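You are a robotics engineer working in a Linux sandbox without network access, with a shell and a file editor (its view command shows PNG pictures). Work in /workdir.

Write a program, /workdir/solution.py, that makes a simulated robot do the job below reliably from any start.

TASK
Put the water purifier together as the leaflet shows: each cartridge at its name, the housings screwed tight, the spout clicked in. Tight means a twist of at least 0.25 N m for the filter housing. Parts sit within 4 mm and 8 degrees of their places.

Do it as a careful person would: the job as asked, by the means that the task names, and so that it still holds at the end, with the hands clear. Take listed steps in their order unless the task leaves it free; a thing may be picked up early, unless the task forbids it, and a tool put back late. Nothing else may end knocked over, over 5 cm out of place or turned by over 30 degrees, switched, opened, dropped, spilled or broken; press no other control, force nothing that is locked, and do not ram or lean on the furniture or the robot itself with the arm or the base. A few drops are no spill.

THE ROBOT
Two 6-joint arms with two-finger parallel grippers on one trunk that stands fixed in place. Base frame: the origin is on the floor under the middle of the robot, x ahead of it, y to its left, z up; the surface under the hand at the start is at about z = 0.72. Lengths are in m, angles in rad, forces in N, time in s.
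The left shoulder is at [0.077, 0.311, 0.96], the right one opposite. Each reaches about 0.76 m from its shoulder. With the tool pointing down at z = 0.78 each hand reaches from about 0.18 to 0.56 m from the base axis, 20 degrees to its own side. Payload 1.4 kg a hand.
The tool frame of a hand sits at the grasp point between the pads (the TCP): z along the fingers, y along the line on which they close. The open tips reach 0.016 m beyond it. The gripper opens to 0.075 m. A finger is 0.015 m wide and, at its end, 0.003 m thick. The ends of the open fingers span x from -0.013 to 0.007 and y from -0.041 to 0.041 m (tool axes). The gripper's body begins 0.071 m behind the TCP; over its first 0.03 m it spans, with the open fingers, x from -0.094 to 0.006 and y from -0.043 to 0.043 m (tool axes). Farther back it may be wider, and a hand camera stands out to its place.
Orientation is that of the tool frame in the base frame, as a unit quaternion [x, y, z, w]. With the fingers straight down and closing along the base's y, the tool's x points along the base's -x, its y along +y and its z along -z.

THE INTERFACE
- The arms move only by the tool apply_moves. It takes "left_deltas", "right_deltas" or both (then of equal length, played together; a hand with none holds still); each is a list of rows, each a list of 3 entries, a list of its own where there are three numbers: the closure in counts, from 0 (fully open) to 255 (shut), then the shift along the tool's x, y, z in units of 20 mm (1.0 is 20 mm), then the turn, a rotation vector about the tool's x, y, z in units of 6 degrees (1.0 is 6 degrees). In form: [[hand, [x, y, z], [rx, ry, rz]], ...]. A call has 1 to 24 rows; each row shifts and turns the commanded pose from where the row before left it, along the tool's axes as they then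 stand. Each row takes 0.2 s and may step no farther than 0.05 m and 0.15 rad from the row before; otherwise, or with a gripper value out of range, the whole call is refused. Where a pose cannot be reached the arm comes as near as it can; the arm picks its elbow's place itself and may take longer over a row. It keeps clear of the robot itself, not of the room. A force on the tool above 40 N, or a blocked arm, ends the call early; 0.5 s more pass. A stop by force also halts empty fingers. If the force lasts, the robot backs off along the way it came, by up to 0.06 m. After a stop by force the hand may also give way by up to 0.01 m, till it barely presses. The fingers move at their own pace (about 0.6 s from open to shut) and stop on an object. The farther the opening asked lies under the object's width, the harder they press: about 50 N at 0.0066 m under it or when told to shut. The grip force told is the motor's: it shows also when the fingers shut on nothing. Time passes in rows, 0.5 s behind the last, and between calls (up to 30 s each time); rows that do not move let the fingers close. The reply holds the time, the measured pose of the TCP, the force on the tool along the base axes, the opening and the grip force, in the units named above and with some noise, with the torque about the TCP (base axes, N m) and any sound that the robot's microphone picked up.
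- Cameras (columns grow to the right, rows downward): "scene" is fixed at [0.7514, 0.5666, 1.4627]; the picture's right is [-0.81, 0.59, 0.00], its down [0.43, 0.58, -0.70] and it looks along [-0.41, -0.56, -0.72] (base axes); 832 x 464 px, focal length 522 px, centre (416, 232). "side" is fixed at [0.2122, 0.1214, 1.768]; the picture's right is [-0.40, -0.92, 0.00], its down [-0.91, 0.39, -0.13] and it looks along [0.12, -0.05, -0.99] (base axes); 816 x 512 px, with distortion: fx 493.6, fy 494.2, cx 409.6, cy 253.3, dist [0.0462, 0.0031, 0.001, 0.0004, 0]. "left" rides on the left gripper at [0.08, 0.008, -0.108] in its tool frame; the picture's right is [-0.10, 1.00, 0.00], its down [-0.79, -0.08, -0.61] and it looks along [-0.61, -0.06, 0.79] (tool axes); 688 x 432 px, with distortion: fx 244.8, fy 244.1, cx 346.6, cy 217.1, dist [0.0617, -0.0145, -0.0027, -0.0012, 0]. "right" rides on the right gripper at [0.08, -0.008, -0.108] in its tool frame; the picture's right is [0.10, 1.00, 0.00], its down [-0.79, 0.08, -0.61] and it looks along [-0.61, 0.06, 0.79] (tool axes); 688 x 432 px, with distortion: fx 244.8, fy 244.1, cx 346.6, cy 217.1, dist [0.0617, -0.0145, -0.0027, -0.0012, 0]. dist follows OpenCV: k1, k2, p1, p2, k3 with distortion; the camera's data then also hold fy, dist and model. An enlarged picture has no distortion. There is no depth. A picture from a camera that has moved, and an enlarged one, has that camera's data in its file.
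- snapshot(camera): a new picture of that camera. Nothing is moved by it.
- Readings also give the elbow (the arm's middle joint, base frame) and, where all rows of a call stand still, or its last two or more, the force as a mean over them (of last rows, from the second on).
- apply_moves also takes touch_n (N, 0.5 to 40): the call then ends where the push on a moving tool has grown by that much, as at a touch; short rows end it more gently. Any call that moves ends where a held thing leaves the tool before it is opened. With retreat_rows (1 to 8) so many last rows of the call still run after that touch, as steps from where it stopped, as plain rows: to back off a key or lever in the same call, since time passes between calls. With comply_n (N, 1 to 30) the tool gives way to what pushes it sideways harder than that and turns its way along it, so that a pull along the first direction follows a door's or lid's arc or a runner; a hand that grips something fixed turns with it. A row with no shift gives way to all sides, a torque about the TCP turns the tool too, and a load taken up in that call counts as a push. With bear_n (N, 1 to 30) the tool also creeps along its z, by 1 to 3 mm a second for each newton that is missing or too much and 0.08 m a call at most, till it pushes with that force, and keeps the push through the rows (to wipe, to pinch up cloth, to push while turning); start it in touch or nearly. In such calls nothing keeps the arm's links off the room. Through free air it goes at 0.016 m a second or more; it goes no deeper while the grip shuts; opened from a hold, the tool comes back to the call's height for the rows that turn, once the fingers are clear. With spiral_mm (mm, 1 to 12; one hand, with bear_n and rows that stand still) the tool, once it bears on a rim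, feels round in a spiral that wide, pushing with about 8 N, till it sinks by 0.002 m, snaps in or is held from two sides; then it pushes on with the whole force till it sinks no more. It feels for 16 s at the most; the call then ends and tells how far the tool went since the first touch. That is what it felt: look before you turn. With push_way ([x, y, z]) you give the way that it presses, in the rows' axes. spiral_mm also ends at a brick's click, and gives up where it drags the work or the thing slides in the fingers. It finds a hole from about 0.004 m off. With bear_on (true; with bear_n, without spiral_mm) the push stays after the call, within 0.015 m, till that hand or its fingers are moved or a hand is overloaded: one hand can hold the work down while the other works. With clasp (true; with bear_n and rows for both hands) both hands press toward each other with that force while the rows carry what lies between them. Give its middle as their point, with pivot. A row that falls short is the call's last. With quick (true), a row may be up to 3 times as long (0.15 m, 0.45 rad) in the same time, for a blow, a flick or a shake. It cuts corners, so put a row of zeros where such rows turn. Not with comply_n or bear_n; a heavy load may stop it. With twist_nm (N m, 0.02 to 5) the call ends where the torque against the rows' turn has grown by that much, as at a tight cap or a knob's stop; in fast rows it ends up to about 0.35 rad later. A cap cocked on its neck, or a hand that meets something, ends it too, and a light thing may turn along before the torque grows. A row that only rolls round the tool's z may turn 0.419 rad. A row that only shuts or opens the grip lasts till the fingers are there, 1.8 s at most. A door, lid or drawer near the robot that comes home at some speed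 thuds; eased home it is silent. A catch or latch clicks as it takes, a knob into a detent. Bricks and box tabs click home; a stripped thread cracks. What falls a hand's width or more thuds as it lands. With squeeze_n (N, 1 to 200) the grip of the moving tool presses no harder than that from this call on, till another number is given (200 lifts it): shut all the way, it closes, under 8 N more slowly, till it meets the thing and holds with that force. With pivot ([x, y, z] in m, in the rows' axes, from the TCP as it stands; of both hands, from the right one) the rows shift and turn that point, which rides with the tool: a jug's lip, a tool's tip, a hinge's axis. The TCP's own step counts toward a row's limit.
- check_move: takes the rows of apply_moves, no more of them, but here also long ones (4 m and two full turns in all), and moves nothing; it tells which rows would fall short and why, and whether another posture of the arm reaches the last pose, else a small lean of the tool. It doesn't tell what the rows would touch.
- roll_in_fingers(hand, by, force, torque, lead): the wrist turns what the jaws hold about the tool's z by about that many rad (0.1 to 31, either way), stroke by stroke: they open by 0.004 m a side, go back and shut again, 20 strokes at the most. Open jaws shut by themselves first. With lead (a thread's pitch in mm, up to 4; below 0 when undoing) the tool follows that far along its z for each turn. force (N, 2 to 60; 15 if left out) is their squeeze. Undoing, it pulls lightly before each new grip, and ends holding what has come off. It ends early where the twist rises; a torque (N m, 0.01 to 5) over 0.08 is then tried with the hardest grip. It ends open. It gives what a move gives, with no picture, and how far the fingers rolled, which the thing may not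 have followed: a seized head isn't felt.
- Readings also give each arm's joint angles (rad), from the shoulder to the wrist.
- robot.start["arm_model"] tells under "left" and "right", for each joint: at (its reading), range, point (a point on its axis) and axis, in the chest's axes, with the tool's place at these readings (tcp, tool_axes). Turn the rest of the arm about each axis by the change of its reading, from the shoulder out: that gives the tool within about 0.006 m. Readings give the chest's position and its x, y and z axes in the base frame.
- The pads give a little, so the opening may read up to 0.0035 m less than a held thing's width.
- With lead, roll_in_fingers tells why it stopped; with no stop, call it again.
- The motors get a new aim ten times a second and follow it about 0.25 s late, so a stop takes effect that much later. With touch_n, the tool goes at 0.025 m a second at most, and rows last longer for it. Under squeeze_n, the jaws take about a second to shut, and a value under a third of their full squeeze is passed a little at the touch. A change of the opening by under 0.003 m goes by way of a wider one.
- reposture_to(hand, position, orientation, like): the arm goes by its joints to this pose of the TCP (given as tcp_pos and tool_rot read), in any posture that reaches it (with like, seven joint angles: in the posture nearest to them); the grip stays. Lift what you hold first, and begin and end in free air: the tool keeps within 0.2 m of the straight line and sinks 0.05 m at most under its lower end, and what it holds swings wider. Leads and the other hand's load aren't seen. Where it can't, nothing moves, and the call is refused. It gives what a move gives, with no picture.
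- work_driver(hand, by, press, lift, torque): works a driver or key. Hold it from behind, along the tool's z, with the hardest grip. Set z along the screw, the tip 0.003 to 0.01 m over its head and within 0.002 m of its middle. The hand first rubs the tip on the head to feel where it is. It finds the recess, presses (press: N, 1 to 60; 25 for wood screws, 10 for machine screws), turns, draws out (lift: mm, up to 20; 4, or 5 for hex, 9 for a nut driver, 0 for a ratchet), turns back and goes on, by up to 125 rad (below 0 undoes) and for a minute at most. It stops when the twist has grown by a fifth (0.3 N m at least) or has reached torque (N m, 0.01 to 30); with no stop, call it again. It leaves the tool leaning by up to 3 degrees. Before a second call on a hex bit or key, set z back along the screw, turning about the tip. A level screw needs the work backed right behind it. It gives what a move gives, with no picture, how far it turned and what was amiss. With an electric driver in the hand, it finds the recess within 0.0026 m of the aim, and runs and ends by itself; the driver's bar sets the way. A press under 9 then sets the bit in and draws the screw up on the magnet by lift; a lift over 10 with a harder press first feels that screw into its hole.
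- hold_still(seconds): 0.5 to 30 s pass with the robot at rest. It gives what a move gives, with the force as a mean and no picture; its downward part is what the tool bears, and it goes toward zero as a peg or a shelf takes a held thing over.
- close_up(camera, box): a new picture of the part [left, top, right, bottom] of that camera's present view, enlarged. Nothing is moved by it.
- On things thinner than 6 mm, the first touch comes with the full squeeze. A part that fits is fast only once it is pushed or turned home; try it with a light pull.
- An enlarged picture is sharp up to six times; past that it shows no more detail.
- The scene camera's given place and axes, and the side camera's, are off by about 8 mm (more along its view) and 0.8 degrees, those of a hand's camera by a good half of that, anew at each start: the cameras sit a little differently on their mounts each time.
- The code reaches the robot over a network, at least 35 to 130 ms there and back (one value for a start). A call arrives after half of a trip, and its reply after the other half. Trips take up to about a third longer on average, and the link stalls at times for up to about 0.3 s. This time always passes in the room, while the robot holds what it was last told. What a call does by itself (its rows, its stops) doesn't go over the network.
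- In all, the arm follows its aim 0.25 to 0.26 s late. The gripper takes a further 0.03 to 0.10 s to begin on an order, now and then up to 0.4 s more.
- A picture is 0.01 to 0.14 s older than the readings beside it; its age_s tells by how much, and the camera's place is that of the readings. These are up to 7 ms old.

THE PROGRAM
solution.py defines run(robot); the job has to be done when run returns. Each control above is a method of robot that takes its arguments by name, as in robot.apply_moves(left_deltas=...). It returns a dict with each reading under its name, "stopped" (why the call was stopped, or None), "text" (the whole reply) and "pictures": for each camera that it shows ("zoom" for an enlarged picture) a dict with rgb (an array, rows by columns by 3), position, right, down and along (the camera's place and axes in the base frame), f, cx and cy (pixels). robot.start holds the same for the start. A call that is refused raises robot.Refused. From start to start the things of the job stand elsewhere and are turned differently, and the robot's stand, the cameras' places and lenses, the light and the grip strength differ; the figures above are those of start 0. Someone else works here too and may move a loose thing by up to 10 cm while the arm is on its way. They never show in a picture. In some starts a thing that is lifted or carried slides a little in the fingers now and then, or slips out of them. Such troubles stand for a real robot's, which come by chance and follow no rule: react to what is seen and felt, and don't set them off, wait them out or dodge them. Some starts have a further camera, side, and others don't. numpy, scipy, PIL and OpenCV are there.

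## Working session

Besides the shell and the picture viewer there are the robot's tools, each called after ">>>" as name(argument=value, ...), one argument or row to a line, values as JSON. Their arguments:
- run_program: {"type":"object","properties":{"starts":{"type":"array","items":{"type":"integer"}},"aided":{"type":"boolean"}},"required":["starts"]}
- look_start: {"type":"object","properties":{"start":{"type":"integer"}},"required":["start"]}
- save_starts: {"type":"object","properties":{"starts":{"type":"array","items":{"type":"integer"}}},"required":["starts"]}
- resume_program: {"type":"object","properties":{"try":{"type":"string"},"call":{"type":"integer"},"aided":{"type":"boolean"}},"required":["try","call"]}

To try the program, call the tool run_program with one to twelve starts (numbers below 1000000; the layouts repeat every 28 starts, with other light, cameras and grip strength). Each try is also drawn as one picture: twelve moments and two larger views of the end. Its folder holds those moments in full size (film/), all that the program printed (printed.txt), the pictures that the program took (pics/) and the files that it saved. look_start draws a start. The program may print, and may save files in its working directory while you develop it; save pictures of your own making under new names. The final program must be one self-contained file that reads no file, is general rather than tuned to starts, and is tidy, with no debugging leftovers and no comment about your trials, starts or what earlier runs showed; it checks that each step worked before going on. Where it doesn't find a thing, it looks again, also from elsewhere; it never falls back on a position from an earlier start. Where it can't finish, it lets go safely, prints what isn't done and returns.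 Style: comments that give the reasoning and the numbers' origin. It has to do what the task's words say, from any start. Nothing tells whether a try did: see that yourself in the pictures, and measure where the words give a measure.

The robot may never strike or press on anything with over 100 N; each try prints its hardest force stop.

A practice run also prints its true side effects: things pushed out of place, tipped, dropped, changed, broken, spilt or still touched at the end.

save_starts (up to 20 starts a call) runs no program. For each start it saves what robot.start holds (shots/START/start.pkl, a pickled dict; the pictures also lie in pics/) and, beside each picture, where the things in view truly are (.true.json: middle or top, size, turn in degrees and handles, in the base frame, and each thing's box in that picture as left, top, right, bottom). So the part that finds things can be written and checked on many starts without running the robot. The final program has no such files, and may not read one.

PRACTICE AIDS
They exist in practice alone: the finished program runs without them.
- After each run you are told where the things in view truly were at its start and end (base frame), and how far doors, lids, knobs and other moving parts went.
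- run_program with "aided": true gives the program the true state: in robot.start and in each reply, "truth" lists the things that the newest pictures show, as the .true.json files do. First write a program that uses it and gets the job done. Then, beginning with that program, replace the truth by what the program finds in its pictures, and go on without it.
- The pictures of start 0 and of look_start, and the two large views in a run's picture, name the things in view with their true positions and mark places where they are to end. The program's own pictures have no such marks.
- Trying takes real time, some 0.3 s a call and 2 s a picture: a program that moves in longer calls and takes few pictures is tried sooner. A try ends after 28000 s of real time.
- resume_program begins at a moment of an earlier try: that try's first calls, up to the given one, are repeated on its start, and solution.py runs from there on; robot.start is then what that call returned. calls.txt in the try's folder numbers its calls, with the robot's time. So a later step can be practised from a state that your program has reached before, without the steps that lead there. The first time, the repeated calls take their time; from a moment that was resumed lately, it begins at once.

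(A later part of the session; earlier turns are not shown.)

View /workdir/view/a.png

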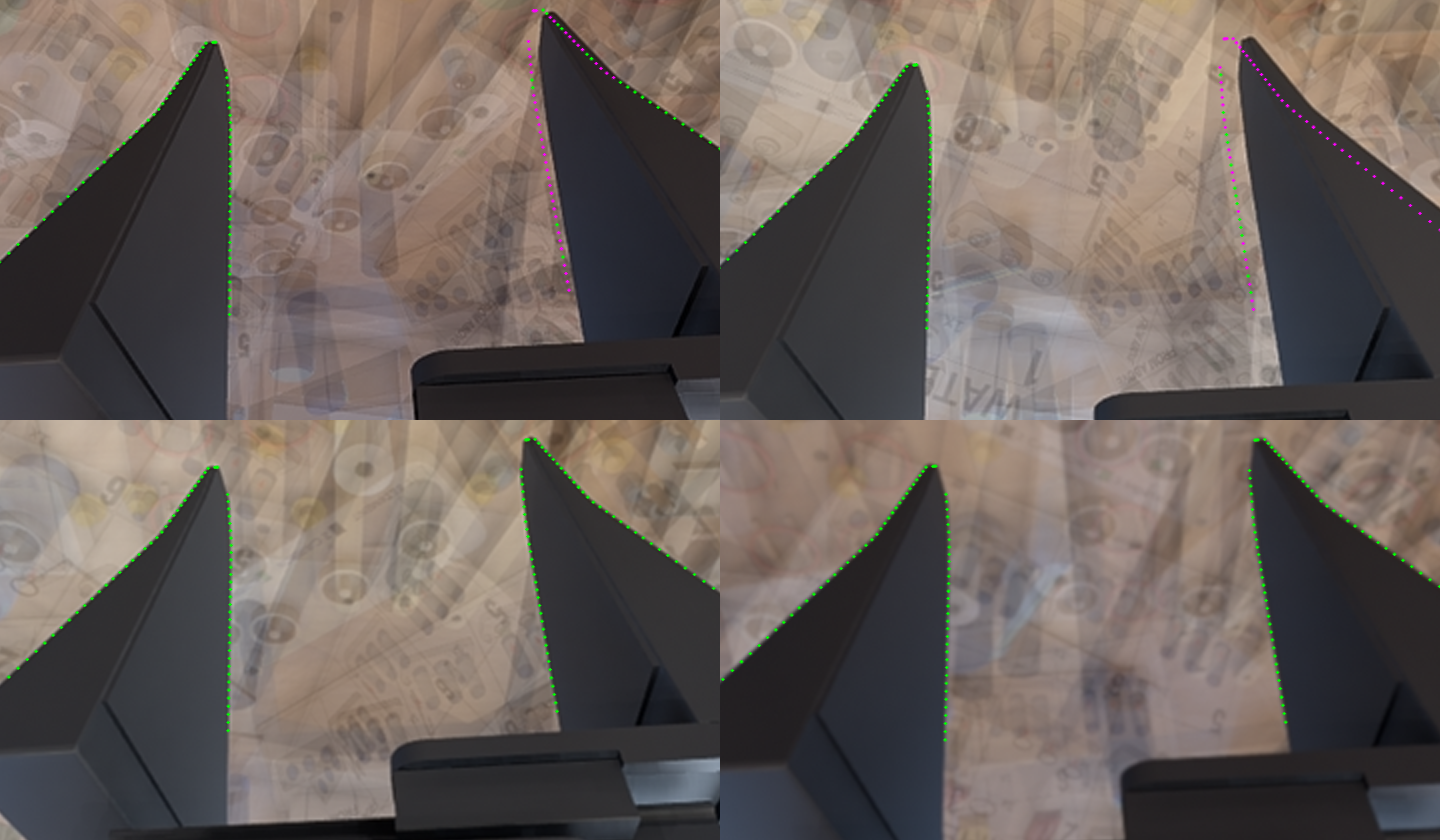

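```bash
cd /workdir; wc src/*; cat src/84_survey.py; cat tools/fing.py
```

```text
   122    489   3566 src/00_head.py
   297   1877  14265 src/10_arm.py
   388   2571  19936 src/20_shapes.py
   201   1476  11688 src/30_view.py
   166   1009   8818 src/40_map.py
   180   1310  10338 src/50_find.py
   100    721   5395 src/60_room.py
   100    953   6462 src/70_parts.py
   190   1239  10480 src/80_eyes.py
   117    737   6279 src/82_hands.py
   208   1455  12069 src/84_survey.py
   158   1242   9485 src/86_plan.py
   226   1379  11931 src/87_carry.py
   265   1740  14595 src/88_fit.py
   134    754   6631 src/89_turn.py
    89    384   4052 src/90_job.py
  2941  19336 155990 total


# ---------------------------------------------------------------- surveying the table

TOUR = np.array([(50, 0.33, -45), (0, 0.22, 0), (-5, 0.4, -65), (-40, 0.27, 0), (-35, 0.42, 70)])
LOOKOUTS = list(itertools.product(range(-60, 61, 15), (0.2, 0.27, 0.34, 0.41), range(-80, 81, 20)))


class Survey(Hands):
    """Finds the base and the parts by looking from above with both hands."""

    def tour(self):
        """Pictures from six lookouts of each hand; every tour takes somewhat different ones."""
        stops = list(TOUR + np.array([8, -0.015, 12]) * (0, 1, -1)[self.tours % 3])
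        views = []
        # The hands go opposite ways round, so that they never meet in the middle.
        for pair in zip(stops + [PARKED], stops[::-1] + [PARKED]):
            aims = {}
            for arm, stop in zip(self.arms, pair):
                # At the outset a hand may be low, with nothing known of what stands near it.
                path = [] if self.tours or views else [arm.q - [0, 0.17, 0, -0.1, 0, 0]]
                arm.ask_opening(FULL_OPENING)
                aims[arm] = arm.lead(path + [backward(arm.side, lookout(arm.side, *stop))], 0.04)
            self.link.play({arm: own + own[-1:] * 2 for arm, own in aims.items()})
            views += [self.picture(arm) for arm in self.arms]
        self.tours += 1
        return views

    def peer(self, points, earlier=()):
        """An enlarged picture of some points, from the lookout that is nearest and most unlike the earlier views."""
        middle = points.mean(0)
        sights = [unit(middle - self.chart.camera(view)[:3, 3]) for view in earlier]
        choices = []
        for arm in self.arms:
            lens, tools = self.lenses[arm], np.array([lookout(arm.side, *stop) for stop in LOOKOUTS])
            cameras = tools @ self.chart.on_hand(lens)
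            local = carry(inverse(cameras), points)
            # The fingers fill the lower half of the picture.
            outside = np.maximum(abs(lens.pixels(local) / lens.size - [0.5, 0.26]) - [0.33, 0.2], 0).sum(2).mean(1)
            sight = middle - cameras[:, :3, 3]
            unlike = np.min([np.full(len(tools), 0.7)] + [np.linalg.norm(unit(sight) - old, axis=1) for old in sights], 0)
            costs = np.linalg.norm(sight, axis=1) - 0.3 * unlike + 3 * outside
            costs[leeway(self.chart.joints(arm.side, tools)) < 0.1] = np.inf
            choices.append((costs.min(), arm, tools[costs.argmin()]))
        _, arm, tool = min(choices, key=lambda choice: choice[0])
        self.make_room(arm)
        self.travel(arm, tool)
        return self.picture(arm, widened(points, 0.03))

    def find_fingers(self, views):
        """The fingers show where each camera sits on its hand; in the mean of a tour only they are sharp."""
        for arm in self.arms:
            own = [view for view in views if view.arm is arm]
            mean, shape = copy.copy(own[0]), Fingers(own[0].opening)
            mean.rgb = np.uint8(np.exp(sum(LOG[view.rgb] for view in own) / len(own)) - 11.5)
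            sighting = mean.fit(shape, mean.slide(shape, inverse(mean.mount), 0.012, (), 14)[0], spread_of(0.005, 0.008))
            if sighting is None:
                raise Trouble("a hand camera does not show its fingers")
            self.chart.fingers[arm.side] = (own[0], sighting)
            for view in own:
                view.hide_hand(sighting.pose, 0.0015)

    def trace_base(self, views):
        """Sightings of a base whose necks are covered, near where it was."""
        fitted = sorted((part for part in self.parts if part.seat is not None and not part.holder), key=lambda part: part.colour)
        if not fitted:
            return []
        tried = []
        for at in Votes(views, [self.chart.camera(view) for view in views]).base_places(self.base.mark.pose, fitted):
            found = [(view, self.sight_mark(view, self.base, resting(BASE, at, 0.008))) for view in views]
            found = [(view, sighting) for view, sighting in found if sighting and sighting.support > 0.75]
            tried.append((sum(sighting.count for _, sighting in found), found))
        count, found = max(tried, key=lambda one: one[0])
        return found if count > 30 + 10 * len(views) else []

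    def find_base(self, views):
        """Look for the base where it was, and else everywhere. Returns whether it was seen."""
        seen = self.base.mark and sum(self.observe(view, self.base) for view in views) > len(views) // 4
        if not seen:
            found = self.trace_base(views) or [(view, search_base(view, self.chart.camera(view))) for view in views]
            found = [(view, sighting, self.chart.camera(view) @ sighting.pose) for view, sighting in found if sighting]
            if not found:
                return False
            # A view of one end alone can get the base the wrong way round; the fullest one decides.
            best = max(found, key=lambda one: one[1].count)[2]
            self.base.mark = resting(BASE, best, 1)
            for view, sighting, at in found:
                if at[:3, 0] @ best[:3, 0] > 0.9 and length((at - best)[:3, 3]) < 0.12:
                    self.chart.add(view, self.base.mark, sighting)
        self.chart.solve(3)
        return True

    def plainest(self, views, part, at, most):
        """The views that show a part at this pose largest, with a weight and the screens of each."""
        found = []
        for view in views:
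            local = inverse(self.chart.camera(view)) @ at
            points = carry(local, part.shape.balls()[:, :3])
            found.append((view.shows(view.pixels(points)).mean() ** 2 * view.f / max(points[:, 2].mean(), 0.05), view, local))
        found.sort(key=lambda one: -one[0])
        return [(weight, view, self.screens(view, part, local)) for weight, view, local in found[:most] if weight > 300]

    def agreement(self, shown, part, at):
        """How well the part's outline meets edges in these views, from -1 to 1."""
        scores = [weight * view.slide(part.shape, inverse(self.chart.camera(view)) @ at, 0.012, screens)[1]
                  for weight, view, screens in shown]
        return sum(scores) / (sum(weight for weight, *_ in shown) + 200)

    def vacant(self, part, at):
        balls = moved_balls(at, part.shape.balls())
        blocks = self.fixtures + [one for other, where in self.known(part) for one in other.shape.blocks(where)]
        return gaps(balls[:, :3], balls[:, 3], blocks).min() > -0.012

    def examine(self, views, part, poses):
        """Of these poses, the one that the views bear out best: the share of its outline that was
        found, a landmark for it, and the sightings."""
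        shown = self.plainest(views, part, poses[0], 5)
        # A fit finds few of the chrome arch's edges, so the rough agreement tells the spout's heading better.
        tried, most = [], 1 if part is self.spout else 4
        unlike = 0.1 if part.shape is RING else 0.5
        for at in sorted(poses, key=lambda at: -self.agreement(shown[:5 - most // 2], part, at) - stands(at)):
            if len(tried) < most and all(length(difference(at, mark.pose)[:3]) > unlike for _, mark, _ in tried):
                mark = resting(part.shape, at, 0.006)
                fits = [(weight, view, self.sight_mark(view, part, mark)) for weight, view, _ in shown]
                share = sum(weight * fit.support for weight, _, fit in fits if fit) / (sum(one[0] for one in shown) + 1)
                tried.append((share, mark, [(view, fit) for _, view, fit in fits if fit]))
        note("examine", part.name, [(one[0], len(one[2]), round(math.degrees(math.acos(min(1, one[1].pose[2, 2])))), round(math.degrees(heading(one[1].pose[:3, 0])))) for one in tried], len(shown), carry(poses[0], part.shape.middle), poses[0][:3, 2])
        # Most parts stand, so it takes clear evidence to believe that one has tipped over.
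        return max(tried, key=lambda one: one[0] + 0.08 * stands(one[1].pose))

    def confirm(self, views, part, places):
        """Check a place by its edges, with closer looks while there is doubt."""
        at, close = places[0][1], []
        poses = part.rivals(at)
        poses += [other for _, other in places[1:4] if length((other - at)[:3, 3]) < 0.1 and abs(other[2, 2] - at[2, 2]) > 0.5]
        while True:
            share, mark, fits = self.examine(views + close, part, poses)
            # From afar other things pass for the chrome spout, and a standing plug for a tipped one.
            tricky = part is self.spout or part.shape is PLUG and not stands(mark.pose)
            enough = len(close) == 2 or len(fits) > 2 - len(close) and (close or not tricky)
            if enough and share > (0.75, part.shape.plain - 0.1, 0.5)[len(close)]:
                part.mark = mark
                for view, fit in fits:
                    self.chart.add(view, mark, fit)
                return
            if len(close) == 2 or close and not any(view in close for view, _ in fits) and share < 0.3:
                return
            points = np.vstack([corners(part.shape, rival) for rival in part.rivals(mark.pose)[::4]])
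            close.append(self.peer(points, close + [view for view, _ in fits[:2]]))

    def locate(self, views, votes, alike):
        """Find parts of one kind: colour says where they may be, edges confirm it."""
        kind = alike[0]
        places = [(score, at) for score, at in votes.candidates(kind.shape, kind.colour, kind.stances(24), 40)
                  if score > 0.25 and self.vacant(kind, at)]
        places = [(score + self.agreement(self.plainest(views, kind, at, 3), kind, at), at)
                  for score, at in places if score > 0.6 * places[0][0]]
        places.sort(key=lambda place: -place[0])
        for _ in range(len(alike) + 3):
            part = next((part for part in alike if not part.mark), None)
            places = [place for place in places if part and place[0] > 0.6 and self.vacant(part, place[1])]
            if not places:
                break
            note("candidate", part.name, [place[0] for place in places[:4]])
            self.confirm(views, part, places)
            places = places[1:]
        self.chart.solve(2)

    def missing(self):
        return [part for part in self.parts if self.where(part) is None]

    def take_stock(self, views):
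        """Find the leaflet, the parts that are missing and the bare table in these views."""
        # Each kind that is found improves the calibration for the fainter ones after it.
        for colours in (("red", "green", "black", "blue"), ("yellow", "white", "chrome")):
            votes = Votes(views, [self.chart.camera(view) for view in views])
            facing = [upright(0, 0, TABLE, yaw) for yaw in np.radians(np.arange(-120, -59, 3))]
            [(score, at)] = votes.candidates(LEAFLET, "ink", facing, 1)
            note("leaflet", score, at[:3, 3], heading(at[:3, 0]))
            self.fixtures = LEAFLET.blocks(at) if score > 0.5 else self.fixtures
            for colour in colours:
                alike = [part for part in self.missing() if part.colour == colour]
                if alike:
                    self.locate(views, votes, alike)
        self.bare = votes.bare_table()

    def survey(self):
        """Find the base and all that lies about; with something missing, look again from elsewhere."""
        views = []
        for attempt in range(3):
            for arm in self.arms:
                if self.tours:
                    self.park(arm)
            fresh = self.tour()
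            views += fresh
            if not self.chart.fingers:
                self.find_fingers(fresh)
            if not attempt:
                for part in self.parts:
                    part.mark = None
            if self.find_base(fresh):
                self.take_stock(views)
                if not self.missing():
                    break
        for view in views:
            view.forget()
        if not self.base.mark:
            raise Trouble("the base is not to be seen")
import sys; sys.path.insert(0,'/workdir/tools')
from off import *
def meanview(run,h):
    L=getlog(run); ns=[l['n'] for l in L[:20] if l['name']=='close_up' and l['args']['camera']==h]
    own=[oldview(run,n) for n in ns]; own=[v for v in own if abs(v.f-own[0].f)<1e-6 and abs(v.centre-own[0].centre).max()<1e-6]
    mean=copy.copy(own[0]); mean.rgb=np.mean([v.rgb for v in own],0).astype(np.uint8); return mean,own
if __name__=='__main__':
  ims=[]
  for s in sys.argv[1:]:
    for h in ('left','right'):
        m,own=meanview('035_start'+s,h); shape=Fingers(own[0].opening)
        f=m.fit(shape,m.slide(shape,inverse(m.mount),0.012,steps_out=30)[0],spread_of(0.006,0.005),reaches=(6,4,3,2,2))
        print(s,h,len(own),[v.opening for v in own],round(f.support,2),f.count,(difference(inverse(f.pose),m.mount)*1e3).round(1))
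        if h=='left': ims.append(draw(m,[(shape,f.pose)],2)[380:800,330:1050])
  cv2.imwrite('view/a.png',np.vstack([np.hstack(ims[i:i+2]) for i in (0,2)]))
```

```bash
cd /workdir; cat src/30_view.py
```

```text
# ---------------------------------------------------------------- fitting shapes to pictures

# In log RGB an edge's step does not depend on the brightness or the colour of the light.
LOG = np.log(np.arange(256, dtype=np.float32) + 12)


def sample(image, pixels):
    """Bilinear samples at an (n, m, 2) array of pixels."""
    pixels = np.asarray(pixels, np.float32)
    return cv2.remap(image, pixels[..., 0], pixels[..., 1], cv2.INTER_LINEAR, borderMode=cv2.BORDER_REPLICATE)


def expected_part(changes, steps):
    """The part of each change in colour that goes the expected way, or its size if any way will do."""
    ones = np.ones(3, np.float32)
    return np.where(steps.any(-1), (changes * np.float32(steps)) @ ones, np.sqrt((changes * changes) @ ones))


class Sighting:
    """A shape's pose in a camera frame, and how firmly the edges hold it there.

    For another pose, root @ difference(other, pose) + offset is the misfit in standard deviations.
    support is the share of the shape's visible edge points that found an edge; count their number.
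    """

    def __init__(self, found, root, offset, support, count):
        self.pose, self.root, self.offset, self.support, self.count = found, root, offset, support, count

    def misfit(self, other):
        return self.root @ difference(other, self.pose) + self.offset

    def weighed(self, expected, spread):
        """How many standard deviations it lies from an expected pose, and the best pose between the two."""
        misfit = self.misfit(expected)
        pull = np.linalg.solve(self.root @ spread @ self.root.T + np.eye(6), misfit)
        return math.sqrt(misfit @ pull), nudged(expected, -spread @ self.root.T @ pull)


class View:
    """One picture of a hand camera."""

    def __init__(self, arm, picture):
        self.arm, self.q, self.opening = arm, arm.q, arm.opening
        rough = np.array([picture["right"], picture["down"], picture["along"]]).T
        left, _, right = np.linalg.svd(rough)
        self.mount = inverse(forward(arm.side, self.q)[0]) @ pose(left @ right, picture["position"])
        self.f, self.centre = picture["f"], np.array([picture["cx"], picture["cy"]]) - 0.5
        self.rgb = np.ascontiguousarray(picture["rgb"], np.uint8)
        self.size = np.array(self.rgb.shape[1::-1])
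        self.hidden, self.classes, self.edges, self.sightings, self.play = None, None, {}, [], np.zeros(6)

    def forget(self):
        """Free the picture; the sightings stay."""
        self.rgb = self.hidden = self.classes = self.edges = None

    def pixels(self, points):
        return self.centre + self.f * points[..., :2] / np.maximum(points[..., 2:], 1e-3)

    def blurred(self, width, rows=ALL, columns=ALL):
        return cv2.GaussianBlur(cv2.LUT(self.rgb[rows, columns], LOG), (0, 0), width)

    def probe(self, spots, width):
        """Log colours at an (n, m, 2) array of pixels, blurring only the part of the picture they span."""
        flat = spots.reshape(-1, 2)
        low = np.clip(flat.min(0) - 3 * width - 1, 0, self.size - 2).astype(int)
        high = np.clip(flat.max(0) + 3 * width + 2, low + 2, self.size).astype(int)
        return sample(self.blurred(max(width, 0.7), slice(low[1], high[1]), slice(low[0], high[0])), spots - low)

    def hide_hand(self, tool, margin):
        """Mask the gripper, given the tool's pose in the camera frame and a margin in m."""
        mask = np.zeros(self.rgb.shape[:2], np.uint8)
        for polygon in Fingers(self.opening).outlines():
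            corners = np.clip(self.pixels(carry(tool, polygon)), -9000, 9000).round().astype(np.int32)
            cv2.fillPoly(mask, [corners], 1)
            cv2.polylines(mask, [corners], True, 1, int(2 * margin * self.f / length(tool[:3, 3])) + 3)
        self.hidden = mask > 0

    def shows(self, pixels, masked=True):
        inside = ((pixels > 3) & (pixels < self.size - 4)).all(-1)
        if not masked:
            return inside
        at = np.clip(pixels.round(), 0, self.size - 1).astype(int)
        return inside & ~self.hidden[at[..., 1], at[..., 0]]

    def outline(self, shape, at, blockers, thin=1):
        """The shape's visible edge points: own coordinates, pixels, picture normals, colour steps."""
        eye = inverse(at)[:3, 3]
        # An outline hardly changes while the eye moves by a fiftieth of its distance.
        if shape not in self.edges or length(eye - self.edges[shape][0]) > 0.02 * shape.distance(eye):
            self.edges[shape] = eye, shape.edges(eye, 4 * shape.distance(eye) / self.f)
        own, tangents, normals, steps = (column[::thin] for column in self.edges[shape][1])
        points = carry(at, own)
        pixels = self.pixels(points)
        along = unit(self.pixels(points + 1e-4 * tangents @ at[:3, :3].T) - pixels)
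        out = self.pixels(points + 1e-4 * normals @ at[:3, :3].T) - pixels
        across = np.stack([along[:, 1], -along[:, 0]], 1)
        across *= np.where((across * out).sum(1) < 0, -1, 1)[:, None]
        keep = self.shows(pixels, not isinstance(shape, Fingers)) & (points[:, 2] > 0.02)
        for where, solids, bore in blockers:
            back, margin = inverse(where), 0.0003 if bore else 0.0012
            keep &= ~pierces(back[:3, 3], carry(back, points), [(r + margin, a, b) for r, a, b in solids], 0, 0.99,
                             max(bore - margin, 0))
        return own[keep], pixels[keep], across[keep], steps[keep]

    def profiles(self, pixels, across, steps, reach, pitch, blur):
        """Offsets along the normals, the slope of the expected kind there, and where it peaks."""
        offsets = np.arange(-reach - pitch, reach + 1.01 * pitch, pitch)
        along = np.stack([-across[:, 1], across[:, 0]], 1)[:, None]
        spots = pixels[:, None] + offsets[:, None] * across[:, None]
        profile = sum(np.split(self.probe(np.vstack([spots + k * along for k in (-1.2, 0, 1.2)]), blur), 3)) / 3
        slope = (profile[:, 2:] - profile[:, :-2]) / (2 * pitch)
        score = expected_part(slope, steps[:, None])
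        peak = np.zeros(score.shape, bool)
        # Grain alone gives slopes of up to about 0.01 a pixel.
        peak[:, 1:-1] = (score[:, 1:-1] >= score[:, 2:]) & (score[:, 1:-1] > np.maximum(score[:, :-2], 0.012))
        return offsets[1:-1], score, peak

    def find_edges(self, pixels, across, steps, reach):
        """Offset along each normal to the best edge of the expected kind, and whether there is one."""
        pitch = max(0.5, reach / 10)
        offsets, score, peak = self.profiles(pixels, across, steps, reach, pitch, reach / 7)
        merit = peak * np.sqrt(np.clip(score, 0, 0.25)) * np.exp(-(offsets / reach) ** 2)
        best, row = np.clip(merit.argmax(1), 1, len(offsets) - 2), np.arange(len(pixels))
        before, top, after = score[row, best - 1], score[row, best], score[row, best + 1]
        vertex = np.clip(0.5 * (before - after) / np.minimum(before - 2 * top + after, -1e-9), -1, 1)
        return offsets[best] + pitch * vertex, merit.max(1) > 0

    def vote(self, shape, at, reach, blockers=()):
        """Shift the shape by up to reach (m), also in depth, to where most of its points have an edge.

        Faint edges count like strong ones, which tells the right one among close parallel edges.
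        """
        own, pixels, across, steps = self.outline(shape, at, blockers)
        if len(own) < 8:
            return at
        points = carry(at, own)
        middle = points.mean(0)
        wide = reach * self.f / middle[2]
        ticks = np.linspace(-reach, reach, 1 + 2 * min(10, math.ceil(wide / 1.3)))
        grid = np.stack(np.meshgrid(ticks, ticks, np.linspace(-reach, reach, 5)), -1).reshape(-1, 3)
        shifts = grid[np.hypot(grid[:, 0], grid[:, 1]) <= reach] @ np.array([X, Y, unit(middle)])
        offsets, score, peak = self.profiles(pixels, across, steps, wide + 4, 0.5, 0.7)
        votes = cv2.GaussianBlur(peak * np.minimum(score / 0.04, 1), (9, 1), 2.0)
        index = np.clip((shifts @ self.pull(points, across).T - offsets[0]) * 2 + 0.5, 0, len(offsets) - 1)
        scores = votes[np.arange(len(own)), index.astype(int)].sum(1) * (1 - 0.1 * (shifts ** 2).sum(1) / reach ** 2)
        return shifted(at, shifts[scores.argmax()])

    def pull(self, points, across):
        """Pixels that edge points go along their normals for each metre that they are shifted."""
        return np.column_stack([across, -(across * points[:, :2]).sum(1) / points[:, 2]]) * self.f / points[:, 2:]

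    def slide(self, shape, at, reach, blockers=(), steps_out=8):
        """Shift the shape across the picture, by up to reach (m), to where its edges fit best.

        Returns the pose and a score between -1 and 1.
        """
        own, pixels, across, steps = self.outline(shape, at, blockers, 2)
        if len(own) < 8:
            return at, 0.0
        depths = carry(at, own)[:, 2:]
        depth = np.median(depths)
        pitch = max(1.0, reach * self.f / depth / steps_out)
        ticks = np.arange(-steps_out, steps_out + 1) * pitch
        shifts = np.stack(np.meshgrid(ticks, ticks), -1).reshape(-1, 2)
        shifts = shifts[np.hypot(*shifts.T) <= reach * self.f / depth + 1]
        spots, gap = np.float32(pixels + shifts[:, None] * (depth / depths)), np.float32(across * max(1.2, pitch))
        rise = np.subtract(*np.split(self.probe(np.vstack([spots + gap, spots - gap]), 0.7 * pitch), 2))
        scores = np.clip(expected_part(rise, steps) / 0.15, -1, 1).mean(1)
        best = scores.argmax()
        return shifted(at, np.append(shifts[best] * depth / self.f, 0)), float(scores[best])

    def fit(self, shape, guess, spread, blockers=(), reaches=(4, 3, 2, 2)):
        """Fit the shape's pose in the camera frame. spread: 6 x 6 covariance of the guess."""
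        at, prior = guess, np.zeros((7, 7))
        # A seventh unknown is how far blur and sharpening push all edges outwards (pixels).
        prior[:6, :6], prior[6, 6], swell = np.linalg.inv(spread), 1 / 0.3 ** 2, 0.0
        for reach in reaches:
            own, pixels, across, steps = self.outline(shape, at, blockers)
            if len(own) < 8:
                return None
            offsets, found = self.find_edges(pixels, across, steps, reach)
            targets = pixels + offsets[:, None] * across
            # Neighbouring edge points err alike, so many of them tell little more than 25 do.
            noise = 0.35 * math.sqrt(max(1.0, found.sum() / 25))
            for width in (reach / 2, reach / 4, reach / 4):
                points = carry(at, own)
                errors = ((self.pixels(points) - targets) * across).sum(1) + swell
                pull = self.pull(points, across)
                effect = np.column_stack([cross(points - at[:3, 3], pull), pull, np.ones(len(own))])
                weighted = effect * (found / (1 + (errors / width) ** 2) / noise ** 2)[:, None]
                information, slope = weighted.T @ effect, weighted.T @ errors
                step = -np.linalg.solve(information + prior, slope + prior @ np.append(difference(at, guess), swell))
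                at, swell, slope = nudged(at, step[:6]), swell + step[6], slope + information @ step
        link = information[:6, 6] / (information[6, 6] + prior[6, 6])
        slope = slope[:6] - link * (slope[6] + prior[6, 6] * swell)
        values, vectors = np.linalg.eigh(information[:6, :6] - np.outer(link, information[6, :6]))
        roots = np.sqrt(np.maximum(values, 1e-3))
        good = found & (np.abs(errors) < np.maximum(1.0, 0.00022 * self.f / points[:, 2]))
        return Sighting(at, roots[:, None] * vectors.T, vectors.T @ slope / roots, good.mean(), int(good.sum()))
```

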